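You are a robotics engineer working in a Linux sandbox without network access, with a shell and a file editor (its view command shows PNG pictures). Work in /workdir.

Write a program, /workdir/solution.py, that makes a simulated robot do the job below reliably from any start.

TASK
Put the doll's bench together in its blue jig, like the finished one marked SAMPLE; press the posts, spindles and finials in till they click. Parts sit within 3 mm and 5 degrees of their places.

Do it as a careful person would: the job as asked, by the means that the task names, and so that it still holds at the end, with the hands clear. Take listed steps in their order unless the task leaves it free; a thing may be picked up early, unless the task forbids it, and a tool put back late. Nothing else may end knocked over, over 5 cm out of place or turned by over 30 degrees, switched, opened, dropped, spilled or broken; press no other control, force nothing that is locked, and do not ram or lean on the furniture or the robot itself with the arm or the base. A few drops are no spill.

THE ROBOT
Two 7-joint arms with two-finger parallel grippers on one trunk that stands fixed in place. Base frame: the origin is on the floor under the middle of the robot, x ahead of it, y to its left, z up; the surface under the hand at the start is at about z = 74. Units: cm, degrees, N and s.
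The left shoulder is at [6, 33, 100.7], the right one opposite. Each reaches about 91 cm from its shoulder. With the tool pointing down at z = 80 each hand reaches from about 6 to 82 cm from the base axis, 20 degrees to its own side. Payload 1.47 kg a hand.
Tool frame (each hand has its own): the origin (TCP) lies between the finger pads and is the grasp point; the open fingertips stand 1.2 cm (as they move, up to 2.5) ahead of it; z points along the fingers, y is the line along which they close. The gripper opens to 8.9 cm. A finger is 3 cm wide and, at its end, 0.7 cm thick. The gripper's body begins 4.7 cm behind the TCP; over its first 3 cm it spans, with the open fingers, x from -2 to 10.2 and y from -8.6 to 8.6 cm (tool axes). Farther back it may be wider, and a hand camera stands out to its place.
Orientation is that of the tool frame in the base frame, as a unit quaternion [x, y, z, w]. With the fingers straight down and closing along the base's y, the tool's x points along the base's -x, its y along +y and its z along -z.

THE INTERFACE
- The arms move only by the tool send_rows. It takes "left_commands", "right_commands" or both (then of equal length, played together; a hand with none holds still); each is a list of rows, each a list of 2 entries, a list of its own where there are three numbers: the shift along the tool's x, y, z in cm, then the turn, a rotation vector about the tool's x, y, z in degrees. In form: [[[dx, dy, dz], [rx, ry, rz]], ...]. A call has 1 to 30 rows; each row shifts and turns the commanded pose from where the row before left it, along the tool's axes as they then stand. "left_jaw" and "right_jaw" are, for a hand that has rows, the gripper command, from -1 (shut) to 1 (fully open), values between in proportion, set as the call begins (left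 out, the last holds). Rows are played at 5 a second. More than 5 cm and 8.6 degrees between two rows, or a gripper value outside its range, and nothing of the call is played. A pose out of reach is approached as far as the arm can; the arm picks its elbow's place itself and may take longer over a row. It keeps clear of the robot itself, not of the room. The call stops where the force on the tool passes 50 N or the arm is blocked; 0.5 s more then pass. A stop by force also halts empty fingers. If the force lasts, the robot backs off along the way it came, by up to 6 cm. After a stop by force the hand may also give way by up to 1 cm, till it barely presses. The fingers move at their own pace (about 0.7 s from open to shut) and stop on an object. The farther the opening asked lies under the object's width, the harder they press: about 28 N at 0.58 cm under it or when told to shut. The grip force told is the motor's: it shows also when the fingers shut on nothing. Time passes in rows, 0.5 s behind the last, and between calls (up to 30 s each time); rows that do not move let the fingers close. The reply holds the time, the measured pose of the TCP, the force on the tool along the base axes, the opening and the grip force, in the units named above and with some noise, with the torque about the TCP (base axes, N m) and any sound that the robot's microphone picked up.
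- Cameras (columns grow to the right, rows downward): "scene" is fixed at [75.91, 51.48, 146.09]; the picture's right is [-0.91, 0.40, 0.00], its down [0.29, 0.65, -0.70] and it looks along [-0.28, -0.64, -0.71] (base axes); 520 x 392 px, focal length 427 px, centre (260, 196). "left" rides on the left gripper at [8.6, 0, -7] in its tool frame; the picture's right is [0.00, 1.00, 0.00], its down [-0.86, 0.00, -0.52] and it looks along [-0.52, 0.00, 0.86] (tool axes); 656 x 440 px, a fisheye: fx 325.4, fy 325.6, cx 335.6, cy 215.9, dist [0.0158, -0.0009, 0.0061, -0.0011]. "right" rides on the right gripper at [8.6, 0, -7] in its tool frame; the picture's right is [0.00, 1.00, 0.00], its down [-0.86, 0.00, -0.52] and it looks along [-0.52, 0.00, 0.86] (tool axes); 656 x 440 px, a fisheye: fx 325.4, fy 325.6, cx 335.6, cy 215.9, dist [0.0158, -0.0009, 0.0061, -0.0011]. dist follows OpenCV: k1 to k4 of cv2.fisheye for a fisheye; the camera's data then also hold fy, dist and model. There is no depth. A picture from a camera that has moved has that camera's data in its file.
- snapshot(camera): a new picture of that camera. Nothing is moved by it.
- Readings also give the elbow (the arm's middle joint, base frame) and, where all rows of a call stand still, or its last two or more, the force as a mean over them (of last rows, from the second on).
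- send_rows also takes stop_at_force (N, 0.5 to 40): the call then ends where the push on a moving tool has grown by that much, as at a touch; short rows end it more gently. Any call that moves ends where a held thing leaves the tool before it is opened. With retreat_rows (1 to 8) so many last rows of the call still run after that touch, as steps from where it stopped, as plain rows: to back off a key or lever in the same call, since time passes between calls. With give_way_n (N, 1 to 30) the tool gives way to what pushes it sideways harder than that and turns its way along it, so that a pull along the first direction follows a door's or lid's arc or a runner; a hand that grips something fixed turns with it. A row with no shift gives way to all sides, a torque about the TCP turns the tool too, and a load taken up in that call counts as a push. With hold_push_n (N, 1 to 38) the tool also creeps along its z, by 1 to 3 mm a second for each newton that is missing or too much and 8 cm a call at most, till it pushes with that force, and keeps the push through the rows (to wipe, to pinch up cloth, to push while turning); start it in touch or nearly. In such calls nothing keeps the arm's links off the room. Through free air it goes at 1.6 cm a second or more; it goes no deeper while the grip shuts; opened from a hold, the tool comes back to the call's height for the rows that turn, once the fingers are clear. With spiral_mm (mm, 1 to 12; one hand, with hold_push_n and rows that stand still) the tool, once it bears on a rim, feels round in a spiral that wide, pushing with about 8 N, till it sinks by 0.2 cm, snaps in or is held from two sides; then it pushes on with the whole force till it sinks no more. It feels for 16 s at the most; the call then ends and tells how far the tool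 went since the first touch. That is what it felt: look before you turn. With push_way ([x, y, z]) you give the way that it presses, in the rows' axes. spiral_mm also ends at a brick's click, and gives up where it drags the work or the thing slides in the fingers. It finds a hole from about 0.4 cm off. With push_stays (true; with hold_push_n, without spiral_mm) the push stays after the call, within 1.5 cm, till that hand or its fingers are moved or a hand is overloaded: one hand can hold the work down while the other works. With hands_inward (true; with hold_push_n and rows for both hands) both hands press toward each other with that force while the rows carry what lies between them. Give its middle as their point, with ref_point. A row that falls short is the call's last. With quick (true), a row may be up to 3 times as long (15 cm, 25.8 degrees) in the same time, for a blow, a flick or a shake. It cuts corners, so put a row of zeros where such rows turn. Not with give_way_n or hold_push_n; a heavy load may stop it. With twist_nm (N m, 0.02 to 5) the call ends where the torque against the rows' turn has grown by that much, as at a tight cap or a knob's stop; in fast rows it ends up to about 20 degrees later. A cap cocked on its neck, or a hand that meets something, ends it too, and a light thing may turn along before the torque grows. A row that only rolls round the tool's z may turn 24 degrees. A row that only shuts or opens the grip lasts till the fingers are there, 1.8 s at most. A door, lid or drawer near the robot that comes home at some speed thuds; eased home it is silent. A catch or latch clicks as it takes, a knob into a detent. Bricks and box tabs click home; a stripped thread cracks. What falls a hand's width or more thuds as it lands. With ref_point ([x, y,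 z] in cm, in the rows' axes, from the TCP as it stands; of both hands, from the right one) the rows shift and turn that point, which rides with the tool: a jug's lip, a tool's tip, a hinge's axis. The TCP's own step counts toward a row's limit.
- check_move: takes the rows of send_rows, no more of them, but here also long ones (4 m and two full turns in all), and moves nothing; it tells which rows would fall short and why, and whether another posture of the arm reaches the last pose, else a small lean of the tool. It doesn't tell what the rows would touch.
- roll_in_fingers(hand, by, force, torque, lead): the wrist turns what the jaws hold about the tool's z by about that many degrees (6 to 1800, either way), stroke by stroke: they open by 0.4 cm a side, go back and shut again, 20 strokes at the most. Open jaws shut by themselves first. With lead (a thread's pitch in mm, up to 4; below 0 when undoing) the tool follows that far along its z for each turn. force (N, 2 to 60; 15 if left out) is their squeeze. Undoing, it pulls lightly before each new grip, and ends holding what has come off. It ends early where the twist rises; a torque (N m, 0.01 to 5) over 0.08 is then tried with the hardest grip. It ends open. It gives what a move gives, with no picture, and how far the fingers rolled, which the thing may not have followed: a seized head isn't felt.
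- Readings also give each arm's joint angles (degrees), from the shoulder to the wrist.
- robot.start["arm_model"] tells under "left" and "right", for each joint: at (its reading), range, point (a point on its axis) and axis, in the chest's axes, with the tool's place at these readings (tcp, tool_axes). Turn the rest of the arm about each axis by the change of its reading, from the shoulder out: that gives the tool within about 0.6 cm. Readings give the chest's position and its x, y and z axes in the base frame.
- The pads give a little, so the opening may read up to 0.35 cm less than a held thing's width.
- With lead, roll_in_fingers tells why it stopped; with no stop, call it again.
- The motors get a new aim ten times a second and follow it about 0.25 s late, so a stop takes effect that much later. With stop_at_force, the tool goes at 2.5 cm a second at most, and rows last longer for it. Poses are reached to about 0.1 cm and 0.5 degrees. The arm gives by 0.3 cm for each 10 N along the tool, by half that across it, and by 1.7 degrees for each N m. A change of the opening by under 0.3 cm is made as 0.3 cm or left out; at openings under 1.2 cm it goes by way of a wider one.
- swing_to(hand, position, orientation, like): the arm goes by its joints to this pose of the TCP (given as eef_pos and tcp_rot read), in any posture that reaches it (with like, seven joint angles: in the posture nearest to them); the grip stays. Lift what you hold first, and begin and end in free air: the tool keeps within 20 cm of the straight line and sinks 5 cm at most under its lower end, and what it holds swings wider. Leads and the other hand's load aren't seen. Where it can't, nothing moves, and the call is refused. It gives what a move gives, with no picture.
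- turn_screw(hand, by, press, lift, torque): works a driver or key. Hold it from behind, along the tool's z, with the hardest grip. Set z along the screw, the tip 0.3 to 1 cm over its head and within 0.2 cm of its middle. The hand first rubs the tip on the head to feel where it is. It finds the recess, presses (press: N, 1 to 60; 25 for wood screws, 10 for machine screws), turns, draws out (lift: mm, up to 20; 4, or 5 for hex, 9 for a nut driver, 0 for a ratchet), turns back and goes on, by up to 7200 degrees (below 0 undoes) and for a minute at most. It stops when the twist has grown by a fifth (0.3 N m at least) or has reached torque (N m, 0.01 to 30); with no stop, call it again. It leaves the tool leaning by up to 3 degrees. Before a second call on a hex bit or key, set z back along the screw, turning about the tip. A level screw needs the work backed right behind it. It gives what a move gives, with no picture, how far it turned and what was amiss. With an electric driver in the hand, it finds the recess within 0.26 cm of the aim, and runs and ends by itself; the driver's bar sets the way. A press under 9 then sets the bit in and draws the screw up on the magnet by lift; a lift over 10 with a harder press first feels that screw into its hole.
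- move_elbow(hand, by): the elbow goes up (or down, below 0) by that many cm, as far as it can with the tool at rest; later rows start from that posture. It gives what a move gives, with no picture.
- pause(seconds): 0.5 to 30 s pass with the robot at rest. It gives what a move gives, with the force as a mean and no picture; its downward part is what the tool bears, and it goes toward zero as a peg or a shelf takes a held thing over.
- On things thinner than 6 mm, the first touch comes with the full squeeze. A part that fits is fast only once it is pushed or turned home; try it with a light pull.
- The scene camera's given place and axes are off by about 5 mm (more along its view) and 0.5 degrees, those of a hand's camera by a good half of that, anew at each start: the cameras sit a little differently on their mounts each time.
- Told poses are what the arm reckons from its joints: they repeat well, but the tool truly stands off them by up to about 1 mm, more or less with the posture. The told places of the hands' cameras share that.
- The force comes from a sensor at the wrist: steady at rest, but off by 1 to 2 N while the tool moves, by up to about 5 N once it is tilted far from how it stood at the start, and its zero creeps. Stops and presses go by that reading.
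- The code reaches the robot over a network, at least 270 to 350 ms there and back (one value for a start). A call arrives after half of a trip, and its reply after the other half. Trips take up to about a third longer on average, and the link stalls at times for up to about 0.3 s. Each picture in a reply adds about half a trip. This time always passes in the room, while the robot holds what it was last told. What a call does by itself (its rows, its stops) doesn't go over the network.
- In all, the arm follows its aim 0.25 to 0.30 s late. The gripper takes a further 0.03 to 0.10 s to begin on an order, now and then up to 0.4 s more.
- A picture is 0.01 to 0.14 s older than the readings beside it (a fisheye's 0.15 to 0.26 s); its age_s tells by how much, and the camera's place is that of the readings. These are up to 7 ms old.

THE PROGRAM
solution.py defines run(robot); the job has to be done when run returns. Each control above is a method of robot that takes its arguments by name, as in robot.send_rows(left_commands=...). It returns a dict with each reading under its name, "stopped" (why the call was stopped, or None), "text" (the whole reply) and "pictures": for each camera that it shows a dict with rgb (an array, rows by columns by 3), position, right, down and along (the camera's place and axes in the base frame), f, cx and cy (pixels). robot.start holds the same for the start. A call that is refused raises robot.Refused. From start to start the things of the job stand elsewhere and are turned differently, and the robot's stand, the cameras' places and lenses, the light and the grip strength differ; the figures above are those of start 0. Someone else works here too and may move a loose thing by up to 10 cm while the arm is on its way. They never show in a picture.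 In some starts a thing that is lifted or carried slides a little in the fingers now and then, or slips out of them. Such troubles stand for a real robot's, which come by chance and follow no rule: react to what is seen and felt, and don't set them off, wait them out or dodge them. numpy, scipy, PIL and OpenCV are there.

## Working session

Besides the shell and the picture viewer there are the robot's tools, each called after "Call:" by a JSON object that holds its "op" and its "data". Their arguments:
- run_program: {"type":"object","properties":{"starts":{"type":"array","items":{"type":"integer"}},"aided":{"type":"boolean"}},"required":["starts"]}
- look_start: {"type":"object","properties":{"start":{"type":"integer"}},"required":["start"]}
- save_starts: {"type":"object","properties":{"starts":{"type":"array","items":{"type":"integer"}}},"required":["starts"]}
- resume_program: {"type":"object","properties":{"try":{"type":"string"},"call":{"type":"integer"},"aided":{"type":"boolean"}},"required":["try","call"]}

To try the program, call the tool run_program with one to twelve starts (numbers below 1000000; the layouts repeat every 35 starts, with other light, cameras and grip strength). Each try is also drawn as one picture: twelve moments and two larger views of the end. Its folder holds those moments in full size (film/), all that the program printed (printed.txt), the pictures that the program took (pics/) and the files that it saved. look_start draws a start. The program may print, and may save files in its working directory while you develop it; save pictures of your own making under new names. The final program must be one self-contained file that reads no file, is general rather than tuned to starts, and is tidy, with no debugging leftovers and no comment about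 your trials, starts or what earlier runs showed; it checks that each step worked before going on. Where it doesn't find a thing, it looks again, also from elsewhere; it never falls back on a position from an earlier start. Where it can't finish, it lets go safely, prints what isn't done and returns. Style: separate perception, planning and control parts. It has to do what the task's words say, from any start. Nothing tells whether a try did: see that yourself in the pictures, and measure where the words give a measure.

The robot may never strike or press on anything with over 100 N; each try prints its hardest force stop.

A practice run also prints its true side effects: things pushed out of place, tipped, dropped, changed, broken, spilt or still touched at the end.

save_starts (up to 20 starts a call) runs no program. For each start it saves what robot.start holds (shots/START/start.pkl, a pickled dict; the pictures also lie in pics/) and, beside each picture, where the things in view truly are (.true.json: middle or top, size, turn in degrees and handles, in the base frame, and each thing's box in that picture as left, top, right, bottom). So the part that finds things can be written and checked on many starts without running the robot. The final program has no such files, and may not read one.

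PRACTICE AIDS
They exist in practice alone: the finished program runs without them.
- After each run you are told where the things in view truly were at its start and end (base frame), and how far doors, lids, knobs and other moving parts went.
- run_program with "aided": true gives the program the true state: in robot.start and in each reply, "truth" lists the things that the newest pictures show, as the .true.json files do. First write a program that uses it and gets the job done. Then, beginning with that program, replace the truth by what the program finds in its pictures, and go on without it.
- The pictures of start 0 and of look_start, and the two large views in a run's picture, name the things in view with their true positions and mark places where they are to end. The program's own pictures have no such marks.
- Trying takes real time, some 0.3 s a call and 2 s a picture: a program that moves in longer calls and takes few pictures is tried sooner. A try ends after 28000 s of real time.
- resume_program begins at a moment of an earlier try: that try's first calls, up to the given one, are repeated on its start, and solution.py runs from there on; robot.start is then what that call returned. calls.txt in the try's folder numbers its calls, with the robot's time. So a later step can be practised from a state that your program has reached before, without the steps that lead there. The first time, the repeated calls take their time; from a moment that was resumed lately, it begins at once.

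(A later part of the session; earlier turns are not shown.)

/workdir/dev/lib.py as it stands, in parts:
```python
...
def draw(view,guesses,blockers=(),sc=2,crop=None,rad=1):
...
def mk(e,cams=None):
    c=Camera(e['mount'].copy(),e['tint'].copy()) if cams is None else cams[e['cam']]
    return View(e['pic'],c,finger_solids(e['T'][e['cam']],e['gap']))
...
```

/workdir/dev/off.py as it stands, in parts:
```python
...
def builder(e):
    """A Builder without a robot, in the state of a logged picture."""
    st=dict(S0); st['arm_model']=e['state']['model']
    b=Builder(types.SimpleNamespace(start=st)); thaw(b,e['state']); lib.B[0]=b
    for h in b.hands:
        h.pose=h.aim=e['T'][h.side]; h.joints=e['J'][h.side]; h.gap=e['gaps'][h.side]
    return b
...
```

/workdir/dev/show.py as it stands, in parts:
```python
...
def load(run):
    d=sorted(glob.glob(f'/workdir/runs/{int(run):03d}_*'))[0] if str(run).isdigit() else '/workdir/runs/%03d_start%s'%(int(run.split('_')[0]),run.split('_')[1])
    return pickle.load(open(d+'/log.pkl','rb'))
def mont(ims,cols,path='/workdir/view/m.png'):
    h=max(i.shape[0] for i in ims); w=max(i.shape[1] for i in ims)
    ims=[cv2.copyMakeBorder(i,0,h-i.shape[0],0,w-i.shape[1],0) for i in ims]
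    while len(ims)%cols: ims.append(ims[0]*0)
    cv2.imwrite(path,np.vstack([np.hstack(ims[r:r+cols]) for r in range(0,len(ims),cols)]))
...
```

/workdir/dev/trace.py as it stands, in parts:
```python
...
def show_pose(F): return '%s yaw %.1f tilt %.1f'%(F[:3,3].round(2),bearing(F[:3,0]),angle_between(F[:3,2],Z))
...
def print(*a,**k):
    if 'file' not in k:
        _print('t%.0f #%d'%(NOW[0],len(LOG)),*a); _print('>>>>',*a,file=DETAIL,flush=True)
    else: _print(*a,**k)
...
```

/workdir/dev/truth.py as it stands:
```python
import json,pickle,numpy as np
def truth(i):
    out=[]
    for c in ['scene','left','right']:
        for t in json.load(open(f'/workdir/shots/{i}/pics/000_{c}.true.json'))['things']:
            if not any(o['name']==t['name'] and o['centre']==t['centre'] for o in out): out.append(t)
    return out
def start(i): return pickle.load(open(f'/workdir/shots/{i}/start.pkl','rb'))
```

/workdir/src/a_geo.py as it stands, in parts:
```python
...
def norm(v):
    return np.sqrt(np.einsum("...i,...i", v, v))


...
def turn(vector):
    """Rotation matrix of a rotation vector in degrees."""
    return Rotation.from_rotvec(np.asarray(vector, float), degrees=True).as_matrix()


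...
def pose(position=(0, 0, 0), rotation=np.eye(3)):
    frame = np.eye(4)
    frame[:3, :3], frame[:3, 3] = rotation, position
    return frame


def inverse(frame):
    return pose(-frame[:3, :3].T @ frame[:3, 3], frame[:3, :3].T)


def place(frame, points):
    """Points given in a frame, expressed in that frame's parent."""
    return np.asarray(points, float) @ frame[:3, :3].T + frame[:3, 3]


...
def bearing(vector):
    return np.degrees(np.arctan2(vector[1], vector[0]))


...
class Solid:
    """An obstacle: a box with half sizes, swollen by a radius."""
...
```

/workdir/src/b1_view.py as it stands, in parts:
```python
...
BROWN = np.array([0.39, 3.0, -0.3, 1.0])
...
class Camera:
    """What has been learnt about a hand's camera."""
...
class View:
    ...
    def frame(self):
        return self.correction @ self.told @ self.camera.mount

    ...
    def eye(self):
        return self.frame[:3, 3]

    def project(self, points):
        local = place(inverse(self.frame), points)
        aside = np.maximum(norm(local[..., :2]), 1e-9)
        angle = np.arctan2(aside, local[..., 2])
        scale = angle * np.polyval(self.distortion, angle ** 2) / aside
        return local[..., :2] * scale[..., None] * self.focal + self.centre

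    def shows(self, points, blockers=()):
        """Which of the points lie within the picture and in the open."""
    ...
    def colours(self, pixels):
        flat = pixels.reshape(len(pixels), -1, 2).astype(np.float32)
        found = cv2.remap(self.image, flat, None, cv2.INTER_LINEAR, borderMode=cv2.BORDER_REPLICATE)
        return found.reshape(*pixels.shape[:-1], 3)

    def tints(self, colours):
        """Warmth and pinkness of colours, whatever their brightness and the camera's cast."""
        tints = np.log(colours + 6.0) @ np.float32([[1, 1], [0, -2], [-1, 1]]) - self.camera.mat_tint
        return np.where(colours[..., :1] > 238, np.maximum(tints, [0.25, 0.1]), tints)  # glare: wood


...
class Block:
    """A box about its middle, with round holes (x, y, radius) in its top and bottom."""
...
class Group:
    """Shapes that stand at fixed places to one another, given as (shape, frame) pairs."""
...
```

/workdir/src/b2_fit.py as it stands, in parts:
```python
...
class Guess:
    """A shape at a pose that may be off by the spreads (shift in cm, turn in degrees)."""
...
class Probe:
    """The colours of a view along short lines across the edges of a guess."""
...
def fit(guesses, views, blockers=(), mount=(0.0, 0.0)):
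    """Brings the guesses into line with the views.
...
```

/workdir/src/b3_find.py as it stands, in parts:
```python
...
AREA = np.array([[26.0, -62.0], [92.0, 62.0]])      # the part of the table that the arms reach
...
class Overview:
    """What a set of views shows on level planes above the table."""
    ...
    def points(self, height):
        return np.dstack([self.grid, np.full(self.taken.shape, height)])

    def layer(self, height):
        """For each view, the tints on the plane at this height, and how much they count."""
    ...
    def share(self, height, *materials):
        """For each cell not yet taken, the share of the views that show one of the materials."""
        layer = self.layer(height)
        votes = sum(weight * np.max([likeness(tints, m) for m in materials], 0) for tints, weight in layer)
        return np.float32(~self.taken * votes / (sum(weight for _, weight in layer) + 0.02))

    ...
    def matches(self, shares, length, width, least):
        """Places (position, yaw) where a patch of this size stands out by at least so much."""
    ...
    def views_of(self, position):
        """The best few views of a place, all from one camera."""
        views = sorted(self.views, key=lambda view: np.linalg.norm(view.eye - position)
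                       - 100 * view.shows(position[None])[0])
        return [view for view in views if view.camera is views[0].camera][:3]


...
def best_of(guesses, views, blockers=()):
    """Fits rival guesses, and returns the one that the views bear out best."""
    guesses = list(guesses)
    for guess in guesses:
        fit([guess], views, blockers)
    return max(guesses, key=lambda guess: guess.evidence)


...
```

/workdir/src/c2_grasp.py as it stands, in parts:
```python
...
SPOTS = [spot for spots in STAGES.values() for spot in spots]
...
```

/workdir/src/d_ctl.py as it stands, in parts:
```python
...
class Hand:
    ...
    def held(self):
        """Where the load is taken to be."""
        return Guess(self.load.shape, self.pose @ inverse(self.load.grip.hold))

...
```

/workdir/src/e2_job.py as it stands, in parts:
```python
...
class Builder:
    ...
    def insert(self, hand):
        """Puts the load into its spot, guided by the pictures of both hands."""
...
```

View /workdir/view/m.png

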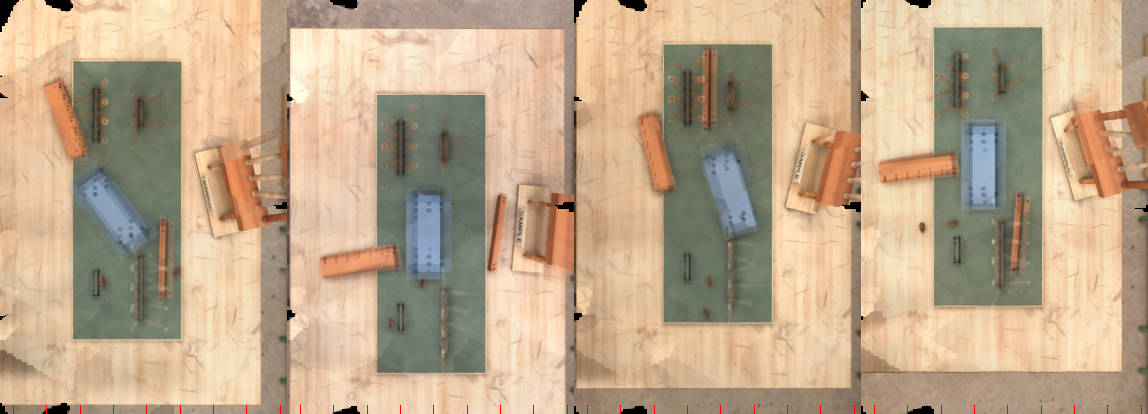

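```bash
cd /workdir/dev && grep -n 'picture' ../runs/024_start52/detail.txt | tail -14 | cut -c1-60 | tr '\n' ';'; cat > t19.py <<'E'
from off import *
L=load('24_52'); n=len(L)
b=builder(L[n-1]); V=[mk(e,{h.side:h.camera for h in b.hands}) for e in L[n-12:]]
o=Overview(V)
def mosaic(o,z):
    pts=o.points(z); acc=0; W=0
    for v,(t,w) in zip(o.views,o.layer(z)): w=w**6+1e-9*v.shows(pts); acc=acc+w[...,None]*v.colours(v.project(pts)); W=W+w[...,None]
    return (acc/(W+1e-12)).astype(np.uint8)[::-1,:,::-1].copy()
ims=[cv2.resize(mosaic(o,74.6),None,fx=1.4,fy=1.4)]
L2=load('24_46')
k=[i for i,e in enumerate(L2) if e['tag']=='study']; print(k,[i for i,e in enumerate(L2) if e['tag']=='recheck'])
ims.append(L2[k[-1]]['pic']['rgb'][...,::-1]); 
mont(ims,2)
E
python3 t19.py
```

```text
920:      picture 214 survey right;922:      picture 215 survey right;927:      picture 216 survey left;929:      picture 217 survey left;931:      picture 218 survey left;933:      picture 219 survey left;935:      picture 220 survey left;937:      picture 221 survey left;940:      picture 222 survey right;942:      picture 223 survey right;944:      picture 224 survey right;946:      picture 225 survey right;948:      picture 226 survey right;950:      picture 227 survey right;[49, 50, 117, 118, 128, 129, 153, 154, 179, 180, 193, 194, 207, 208] [22, 26, 33, 42, 51, 58, 65, 74, 81, 88, 99, 106, 119, 130]
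```

View /workdir/view/m.png

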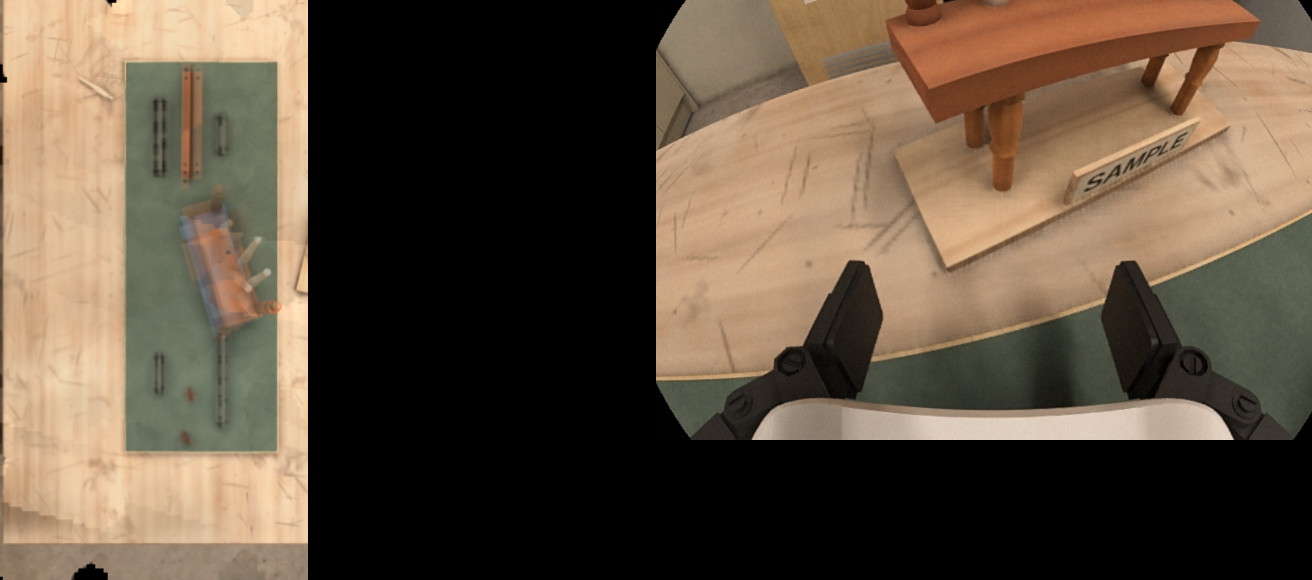

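```bash
cd /workdir/dev && cat > t19.py <<'E'
from off import *
L=load('24_52'); n=len(L)
b=builder(L[n-1]); V=[mk(e,{h.side:h.camera for h in b.hands}) for e in L[n-12:]]
def crop(v,p,r=45,sc=4):
    u=v.project(np.array([p]))[0].astype(int); im=cv2.getRectSubPix(v.image[...,::-1].astype(np.uint8),(2*r,2*r),tuple(map(float,u)))
    return cv2.resize(im,None,fx=sc,fy=sc,interpolation=cv2.INTER_CUBIC)
ims=[crop(v,[46.8,43,74.6],50,3) for v in V[:2]]+[crop(V[5],[46.8,43,74.6],50,3)]
ims+=[crop(V[0],[60,33,76],100,1.5),crop(V[7],[60,-18,76],50,3),crop(V[10],[73,-19,76],100,1.5)]
L2=load('24_46')
for k in (117,128): 
    e=L2[k]; ims.append(cv2.resize(e['pic']['rgb'][...,::-1][:,108:548],(300,300),interpolation=cv2.INTER_AREA))
mont(ims,4)
v=V[0]
for p in ([46.8,43,74.6],[46.8,46,74],[44,40,74]): c=v.colours(v.project(np.array([p]))); print(c,v.tints(c))
E
python3 t19.py
```

```text
[[235.31 204.77 168.78]] [[0.19 0.19]]
[[198.4  157.21 122.84]] [[0.33 0.23]]
[[209.13 166.7  130.87]] [[0.32 0.23]]
```

View /workdir/view/m.png

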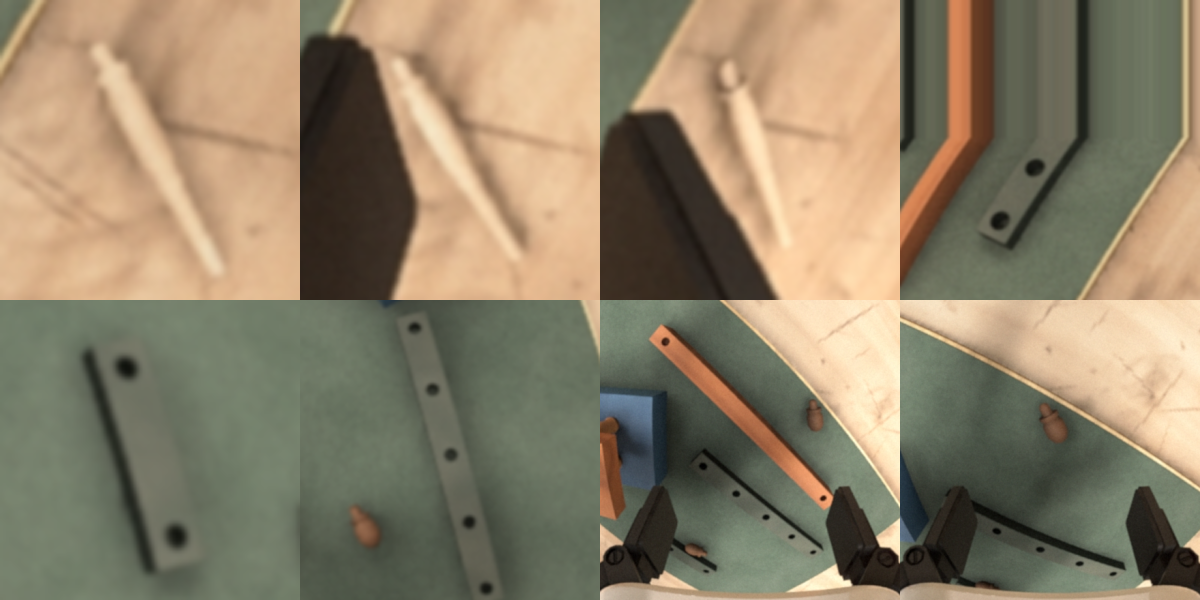

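```bash
cd /workdir/dev && cat > t20.py <<'E'
from off import *
from scipy.optimize import minimize
ANY=np.array([-0.3,0.3,-0.2,0.5])
for run in ('24_47','24_46'):
    L=load(run); n=len(L); ks=[i for i,e in enumerate(L) if e['tag']=='survey'][-36:]
    b=builder(L[ks[-1]]); V=[mk(L[k],{h.side:h.camera for h in b.hands}) for k in ks]; o=Overview(V)
    top=b.scene.room.mat_top
    for r in sorted(b.scene.room.racks,key=lambda r:(round(r.frame[1,3]/20),r.frame[0,3])):
        k=int(r.half[1]>r.half[0]); yaw=bearing(r.frame[:3,k]); c=r.frame[:3,3]
        vs=sorted([v for v in V if v.shows(c[None])[0] and v.camera is o.views_of(c)[0].camera],key=lambda v:norm(v.eye-c))[:8]
        size=np.array([2*r.half[k],2.2,1.6]); F=pose([*c[:2],top+0.8],turn(Z*yaw))
        for it in range(6):
            sh=Block('r',size,ANY); g=Guess(sh,F,[0.15,0.15,0.1],[0.1,0.1,0.5]); fit([g],vs); F=g.frame
            A=[];bb=[];W=[]
            for v in vs:
                p=Probe(v,g,[],4)
                if not len(p.points): continue
                off,s=p.matches(2.0); loc=place(inverse(F),p.points); ac=p.across@F[:3,:3]
                on=np.abs(np.abs(loc)-sh.half)<1e-3
                A.append(np.hstack([on*np.sign(loc)*ac/2,ac])/p.pixel); bb.append(off); W.append(s)
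            A=np.vstack(A); bb=np.concatenate(bb); W=np.concatenate(W); x=np.zeros(6)
            for _ in range(5):
                w=W/(1+((bb-A@x)/1.0)**2); x=np.linalg.solve(A.T*w@A+np.eye(6)*4,A.T*w@bb)
            size=size+x[:3]; F=F@pose(x[3:])
        print(run,size.round(2),show_pose(F),'top %.2f'%(F[2,3]+size[2]/2-top),'%.2f'%g.support,'rel',(F[:2,3]-b.scene.room.mat.frame[:2,3]).round(1))
E
python3 t20.py; python3 - <<'E'
import sys; sys.path.insert(0,'/workdir/dev')
from truth import truth
for i in (0,5,9):
    print([(t['name'].split()[-1][:3],t['centre']) for t in truth(i) if t['size'][2]>8 or 'finial' in t['name']])
E
```

```text
24_47 [8.09 2.   1.11] [ 60.05 -33.    75.52] yaw 89.9 tilt 0.0 top 1.05 0.63 rel [ -9.5 -25.3]
24_47 [19.57  1.94  1.06] [ 73.02 -34.34  75.61] yaw 89.9 tilt 0.0 top 1.12 0.51 rel [  3.5 -26.6]
24_47 [16.55  2.51  1.52] [60.06 17.91 75.72] yaw 89.9 tilt 0.0 top 1.45 0.61 rel [-9.4 25.6]
24_47 [8.21 2.05 1.12] [73.02 17.9  75.56] yaw 90.0 tilt 0.0 top 1.10 0.58 rel [ 3.5 25.6]
24_46 [7.36 2.03 1.13] [ 54.95 -22.66  75.56] yaw 90.0 tilt 0.0 top 1.15 0.60 rel [ -9.3 -24.9]
24_46 [19.6   2.06  1.06] [ 67.96 -24.29  75.56] yaw 90.0 tilt 0.0 top 1.11 0.45 rel [  3.7 -26.5]
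24_46 [15.72  2.51  0.  ] [54.99 27.55 76.54] yaw 89.9 tilt 0.0 top 1.56 0.65 rel [-9.3 25.3]
24_46 [7.53 2.2  1.18] [68.01 28.28 75.56] yaw 90.0 tilt 0.0 top 1.17 0.53 rel [ 3.8 26.1]
[('leg', [55.0, 24.2, 79.4]), ('leg', [55.0, 19.8, 79.4]), ('leg', [55.0, 15.4, 79.4]), ('leg', [55.0, 11.0, 79.4]), ('spi', [68.0, -25.5, 79.6]), ('spi', [68.0, -29.9, 79.6]), ('spi', [68.0, -34.3, 79.6]), ('spi', [68.0, -38.7, 79.6]), ('spi', [68.0, -43.1, 79.6]), ('pos', [68.0, 21.0, 79.6]), ('pos', [68.0, 15.0, 79.6]), ('fin', [56.5, -40.4, 75.7]), ('fin', [49.0, -17.4, 75.7])]
[('leg', [55.0, 34.2, 79.4]), ('leg', [55.0, 29.8, 79.4]), ('leg', [55.0, 25.4, 79.4]), ('leg', [55.0, 21.0, 79.4]), ('spi', [68.0, -15.5, 79.6]), ('spi', [68.0, -19.9, 79.6]), ('spi', [68.0, -24.3, 79.6]), ('spi', [68.0, -28.7, 79.6]), ('spi', [68.0, -33.1, 79.6]), ('pos', [68.0, 31.0, 79.6]), ('pos', [68.0, 25.0, 79.6]), ('fin', [43.1, -13.2, 74.7]), ('fin', [50.2, -27.7, 75.7])]
[('leg', [60.0, 29.2, 79.4]), ('leg', [60.0, 24.8, 79.4]), ('leg', [60.0, 20.4, 79.4]), ('leg', [60.0, 16.0, 79.4]), ('spi', [73.0, -20.5, 79.6]), ('spi', [73.0, -24.9, 79.6]), ('spi', [73.0, -29.3, 79.6]), ('spi', [73.0, -33.7, 79.6]), ('spi', [73.0, -38.1, 79.6]), ('pos', [73.0, 26.0, 79.6]), ('pos', [73.0, 20.0, 79.6]), ('fin', [64.1, -32.7, 75.7]), ('fin', [82.2, -34.0, 75.7])]
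```

```bash
cd /workdir && grep -v '^      ' runs/024_start46/detail.txt | grep -B8 -m1 '^>>>> Setback' | cut -c1-230; echo; grep -v '^      ' runs/024_start52/detail.txt | grep -B22 -m1 "would not go" | cut -c1-200;  grep -v '^      ' runs/024_start52/detail.txt | grep -B7 -m1 "^>>>>" | cut -c1-200; echo; grep -B12 -m1 '^>>>> Setback' runs/024_start64/detail.txt | cut -c1-200
```

```text
  refit study moved [ 0.04 -0.04  0.05] turn 3.1 sup 0.88 n145
PICK t1270 ('finial', 'right', array([ 78.8, -19.4,  75.7]), 'cost 4.4 lean 11', 14)
  refit recheck moved [-0.01  0.02  0.  ] turn 0.4 sup 0.87 n86
STEP 40 t1290.9
  watch True lean 78 ray [ 17.   0. -10.]
  measure views 2 base 0.82 n953 [60.02 -1.21 76.66] yaw -53.2 tilt 0.1 part 0.60 n104 rel [-0.23  0.41  3.13] yaw 135.0 tilt 1.1 rival 1 ['0.63', '0.60']
  miss [[-0.19, -0.42, -2.03]]
  measure views 2 base 0.80 n1039 [60.03 -1.16 76.7 ] yaw -53.1 tilt 0.2 part 0.47 n62 rel [ 0.29 -0.34  0.82] yaw 135.1 tilt 0.8 rival 1 ['0.45', '0.47']
>>>> Setback: the finial can't be made out in the fingers

  refit study moved [ 0.11  0.04 -0.11] turn 2.6 sup 0.80 n314
PICK t1343 ('spindle', 'left', array([54.4, -1.6, 75.6]), 'cost 3.7 lean 30', 8)
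  refit recheck moved [ 0.03  0.03 -0.  ] turn 0.1 sup 0.76 n148
STEP 41 t1359.9
  watch False lean 60 ray [ 10.  59. -22.]
  measure views 1 base 0.84 n840 [72.53  4.63 76.69] yaw -73.8 tilt 0.1 part 0.61 n133 rel [0.11 0.18 3.01] yaw 89.6 tilt 0.8 rival 0 ['0.61', '0.62']
  miss [[-0.22, 0.06, -1.66]]
  measure views 1 base 0.80 n860 [72.55  4.65 76.69] yaw -73.8 tilt 0.0 part 0.59 n136 rel [-0.06 -0.27  1.27] yaw 89.8 tilt 0.7 rival 0 ['0.59', '0.54']
  miss [[0.28, 0.02, 0.08]]
  measure views 1 base 0.79 n864 [72.52  4.64 76.71] yaw -73.8 tilt 0.1 part 0.62 n134 rel [0.03 0.42 1.3 ] yaw 89.7 tilt 3.0 rival 1 ['0.59', '0.62']
  miss [[-0.42, -0.09, 0.05]]
  measure views 1 base 0.84 n868 [72.54  4.65 76.69] yaw -73.8 tilt 0.1 part 0.67 n135 rel [-0.04 -0.8   1.47] yaw 89.7 tilt 7.2 rival 1 ['0.67', '0.67']
  miss [[0.78, 0.19, -0.12]]
  measure views 1 base 0.78 n841 [72.53  4.65 76.69] yaw -73.8 tilt 0.1 part 0.73 n136 rel [-0.01  0.79  1.29] yaw 89.7 tilt 7.3 rival 1 ['0.71', '0.73']
  miss [[-0.76, -0.23, 0.06]]
  measure views 1 base 0.84 n872 [72.52  4.64 76.68] yaw -73.8 tilt 0.1 part 0.76 n136 rel [0.03 0.05 1.35] yaw 89.7 tilt 0.3 rival 0 ['0.76', '0.67']
  miss [[-0.06, 0.02, -0.0]]
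  lower 3 N depth 0.19 [-0.5  0.2  1.2] False
  lower 6 N depth 0.19 [0.1 0.1 1.3] False
  lower 10 N depth 0.22 [0.2 0.2 1.6] False
  measure views 1 base 0.86 n858 [72.49  4.66 76.7 ] yaw -73.8 tilt 0.1 part 0.68 n141 rel [-0.26 -0.52  2.37] yaw 89.8 tilt 5.4 rival 1 ['0.66', '0.68']
  miss [[0.57, -0.11, -1.02]]
>>>> Setback: the spindle would not go into its place
PICK t676 ('spindle', 'left', array([ 72.9, -10.5,  79.6]), 'cost 2.5 lean 40', 11)
  refit recheck moved [0.06 0.01 0.  ] turn 0.1 sup 0.90 n52
STEP 21 t696.3
  watch True lean 40 ray [ 6. 23. -6.]
  measure views 2 base 0.90 n473 [72.49  4.62 76.73] yaw -73.8 tilt 0.1 part 0.64 n140 rel [0.07 0.01 3.11] yaw -150.4 tilt 0.7 rival 0 ['0.64', '0.65']
  miss [[-0.03, 0.06, -1.76]]
  measure views 2 base 0.91 n456 [72.54  4.66 76.81] yaw -73.9 tilt 0.0 part 0.50 n143 rel [ 0.05 -0.02  1.21] yaw -150.8 tilt 0.1 rival 1 ['0.53', '0.50']
>>>> Setback: the spindle can't be made out in the fingers

  refit recheck moved [ 0.03 -0.01 -0.  ] turn 0.1 sup 1.00 n74
      r t1256.4 n2 p[43.06  9.74 79.6 ] e[ 0.24 -0.1   0.08] a[ 0.4 -0.1  0.2] F[ 1.  -0.4  0.1] g2.67   
      r t1260.1 n12 p[43.02  9.83 76.57] e[ 0.2  -0.01  0.45] a[ 0.2 -0.1  0.2] F[ 1.3 -0.3  0.3] g2.67 [3.5] row 12 (right hand): F; row's line, as far along as the tool got 
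      r t1261.5 n1 p[43.22  9.74 76.66] e[ 0.2  -0.09  0.01] a[0.2 0.  0. ] F[ 1.1 -0.3 -0.1] g2.67   
      r t1263.0 n1 p[43.21  9.76 76.67] e[ 0.19 -0.07  0.02] a[0.2 0.  0. ] F[ 1.1 -0.1  0. ] g1.48 [-1.0]  
      r t1264.9 n4 p[43.21  9.77 80.12] e[ 0.19 -0.06 -0.03] a[0.2 0.  0. ] F[ 1.1  0.  -0.2] g1.48   
STEP 40 t1264.9
      r t1272.3 n30 p[60.25 12.4  99.01] e[ 0.16 -0.05  0.11] a[ 0.3 -0.4  0. ] F[ 0.8  0.5 -0.1] g1.48   
      r t1274.4 n5 p[62.99 12.8  99.01] e[ 0.17 -0.07  0.11] a[ 0.2 -0.1  0.2] F[ 0.8  0.7 -0.1] g1.48   
      l t1276.1 n1 p[ 55.73  54.81 100.75] e[-0.29 -0.18  0.07] a[0.1 0.1 0.3] F[-0.8  0.4  0.8] g8.87 [1.0]  
      l t1283.5 n30 p[ 55.14   2.26 106.85] e[-0.02 -0.24  3.29] a[0.1 0.2 0.5] F[-1.2  0.5  0.6] g8.87   
      l t1285.2 n3 p[ 55.14   2.26 106.85] e[-0.02 -0.24  3.29] a[0.1 0.2 0.5] F[-1.1  0.5  0.6] g8.87   
>>>> Setback: the left hand fell short of its aim
```

```bash
cd /workdir/dev && grep -B8 -m1 '^>>>> Setback' ../runs/024_start46/detail.txt | grep picture; grep -B8 -m1 '^>>>> Setback' ../runs/024_start52/detail.txt | grep picture; grep -B14 -m1 '^>>>> Setback' ../runs/024_start64/detail.txt | grep picture;  cat > t21.py <<'E'
from off import *
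ims=[]
def held_views(run,ks,side):
    L=load(run); b=builder(L[ks[0]]); h=[x for x in b.hands if x.side==side][0]
    for k in ks:
        v=mk(L[k]); g=h.held(); ims.append(draw(v,[g],sc=2.5,crop=(330,330)))
import re
def lastpics(run):
    t=open('/workdir/runs/024_start%s/detail.txt'%run).read().split('>>>> Setback')[0]
    return [int(x) for x in re.findall(r'picture (\d+) measure',t)]
k=lastpics(46); held_views('24_46',k[-4:-2],'right'); held_views('24_46',k[-2:],'right')
k=lastpics(52); held_views('24_52',k[-4:-2],'left'); held_views('24_52',k[-2:],'left')
mont(ims,4)
E
python3 t21.py; grep -n 'row\|short' ../runs/024_start64/calls.txt | head -3
```

```text
      picture 132 measure left
      picture 133 measure right
      picture 134 measure left
      picture 72 measure right
      picture 73 measure left
      picture 74 measure right
      picture 127 recheck right
1:1 7.0 s send_rows
2:2 12.4 s send_rows
4:4 18.5 s send_rows
```

View /workdir/view/m.png

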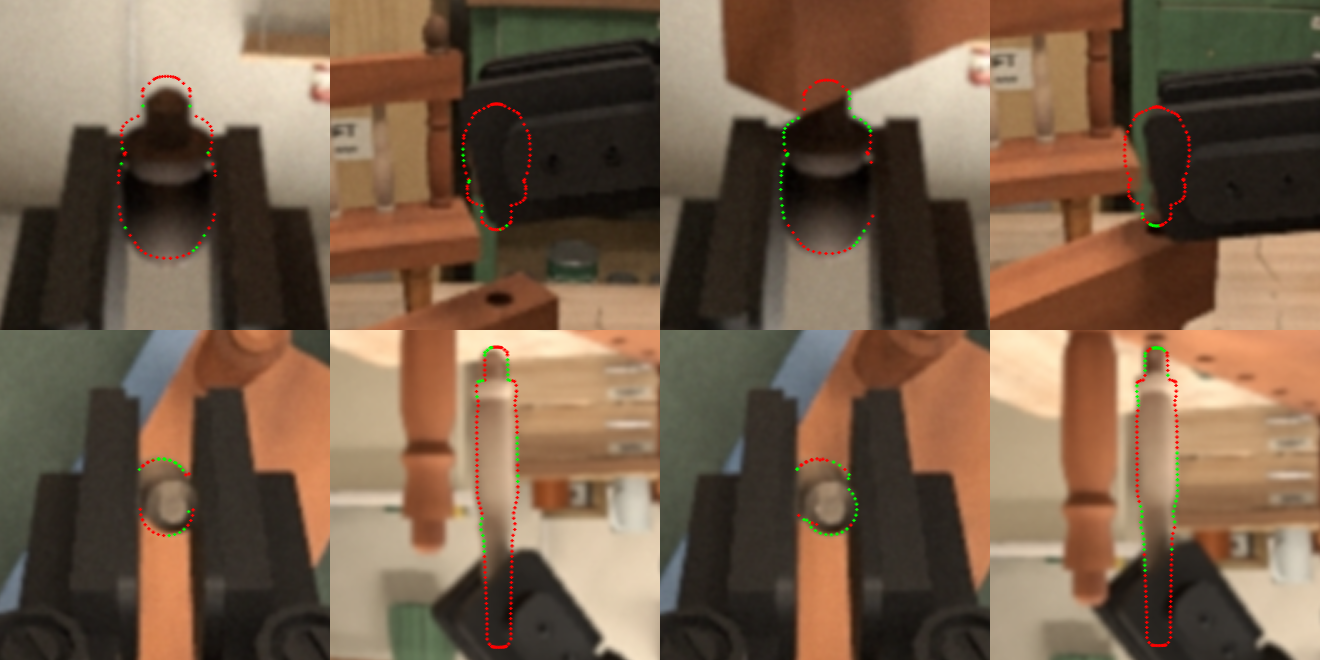

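```bash
cd /workdir/dev && cp -r ../src ../bak/src_24 && cat > t22.py <<'E'
from off import *
lib.AREA[1,0]=112
sample=Group([(s.shape,s.frame) for s in SPOTS]); ims=[]
for run in ('24_46','24_47','24_52','24_68','24_57','24_64'):
    L=load(run); e=L[24]; cams={s:Camera(*[x.copy() for x in e['state']['cams'][s]]) for s in ('left','right')}
    V=[mk(x,cams) for x in L[:12]]; o=Overview(V); mat=Solid(*e['state']['room'][0]); top=mat.frame[2,3]+mat.half[2]
    t=time.time(); res=[]
    for p,yaw in list(o.matches(o.share(top+9.4,BROWN),23,5.8,0.15))[:4]:
        g=best_of([Guess(sample,pose([*p,top+1.3],turn(Z*(yaw+k))),[1,1,0.3],[0.3,0.3,2]) for k in (0,180)],o.views_of(np.array([*p,84])))
        res.append(g); print(run,p.round(1),show_pose(g.frame),'%.2f n%d'%(g.support,g.seen),'top %.2f'%top)
    g=max(res,key=lambda g:g.evidence); print('t %.1f'%(time.time()-t))
    # plan view in the sample's frame
    gx,gy=np.meshgrid(np.arange(-16,16,0.1),np.arange(10,-10,-0.1)); pts=place(g.frame,np.dstack([gx,gy,0*gx-1.35]))
    v=o.views_of(g.middle)[0]; im=v.colours(v.project(pts)).astype(np.uint8)[...,::-1].copy()
    cv2.rectangle(im,(30,35),(290,165),(0,0,255),1); ims.append(im)
mont(ims,3)
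E
python3 t22.py
```

```text
24_46 [102.8  14.8] [103.14  15.28  76.38] yaw -89.8 tilt 0.0 0.06 n688 top 74.97
24_46 [92.   4.6] [91.93  4.59 76.27] yaw -77.3 tilt 0.0 0.83 n778 top 74.97
24_46 [89.3  4.6] [89.83  4.65 76.4 ] yaw -88.3 tilt 0.0 0.27 n819 top 74.97
24_46 [46.1 27.4] [46.38 27.11 76.21] yaw -72.7 tilt 0.0 0.08 n1348 top 74.97
t 5.9
24_47 [93.8 -4.4] [94.42 -4.42 76.34] yaw -13.9 tilt 0.0 0.08 n420 top 75.02
24_47 [ 98.9 -10.4] [ 99.48 -11.08  76.35] yaw -57.4 tilt 0.0 0.11 n645 top 75.02
24_47 [98.9 -5.6] [98.6  -5.45 76.35] yaw -14.4 tilt 0.0 0.09 n338 top 75.02
24_47 [103.1  19.3] [103.58  19.44  76.38] yaw -89.2 tilt 0.0 0.02 n648 top 75.02
t 4.3
24_52 [96.5 11.8] [97.15 11.34 76.27] yaw -103.9 tilt 0.2 0.85 n871 top 74.98
24_52 [92.9 12.7] [92.92 12.79 76.43] yaw -103.8 tilt 0.0 0.07 n1149 top 74.98
24_52 [49.4 20.5] [49.44 19.87 76.2 ] yaw 91.6 tilt 0.1 0.06 n485 top 74.98
24_52 [49.7 16.9] [49.58 17.08 76.17] yaw 91.2 tilt 0.0 0.04 n773 top 74.98
t 4.0
24_68 [90.5 15.7] [91.03 15.69 76.31] yaw -73.5 tilt 0.1 0.85 n1600 top 74.97
24_68 [103.4  13.6] [104.22  14.42  76.34] yaw -89.0 tilt 0.0 0.08 n580 top 74.97
24_68 [103.4  17.2] [103.53  17.29  76.2 ] yaw -88.8 tilt 0.0 0.06 n734 top 74.97
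24_68 [103.4  20.2] [103.23  19.84  76.28] yaw -90.1 tilt 0.1 0.06 n807 top 74.97
t 4.5
24_57 [98.3 12.1] [98.37 11.68 76.44] yaw -118.8 tilt 0.0 0.10 n788 top 74.97
24_57 [100.7  12.4] [100.48  12.64  76.44] yaw -104.0 tilt 0.0 0.13 n743 top 74.97
24_57 [97.4  5.5] [97.49  5.34 76.27] yaw -162.5 tilt 0.0 0.10 n388 top 74.97
24_57 [97.1 16. ] [97.42 14.94 76.34] yaw -135.9 tilt 0.1 0.07 n977 top 74.97
t 6.7
24_64 [91.7  1. ] [91.96  0.75 76.14] yaw -88.3 tilt 0.1 0.11 n519 top 75.00
24_64 [95.3 -5.3] [95.53 -6.12 76.3 ] yaw -13.8 tilt 0.0 0.11 n439 top 75.00
24_64 [58.7 -5.9] [58.75 -6.2  76.14] yaw 90.2 tilt 0.0 0.02 n2330 top 75.00
24_64 [58.7 -0.8] [58.84 -0.7  76.29] yaw -89.7 tilt 0.1 0.03 n2050 top 75.00
t 5.0
```

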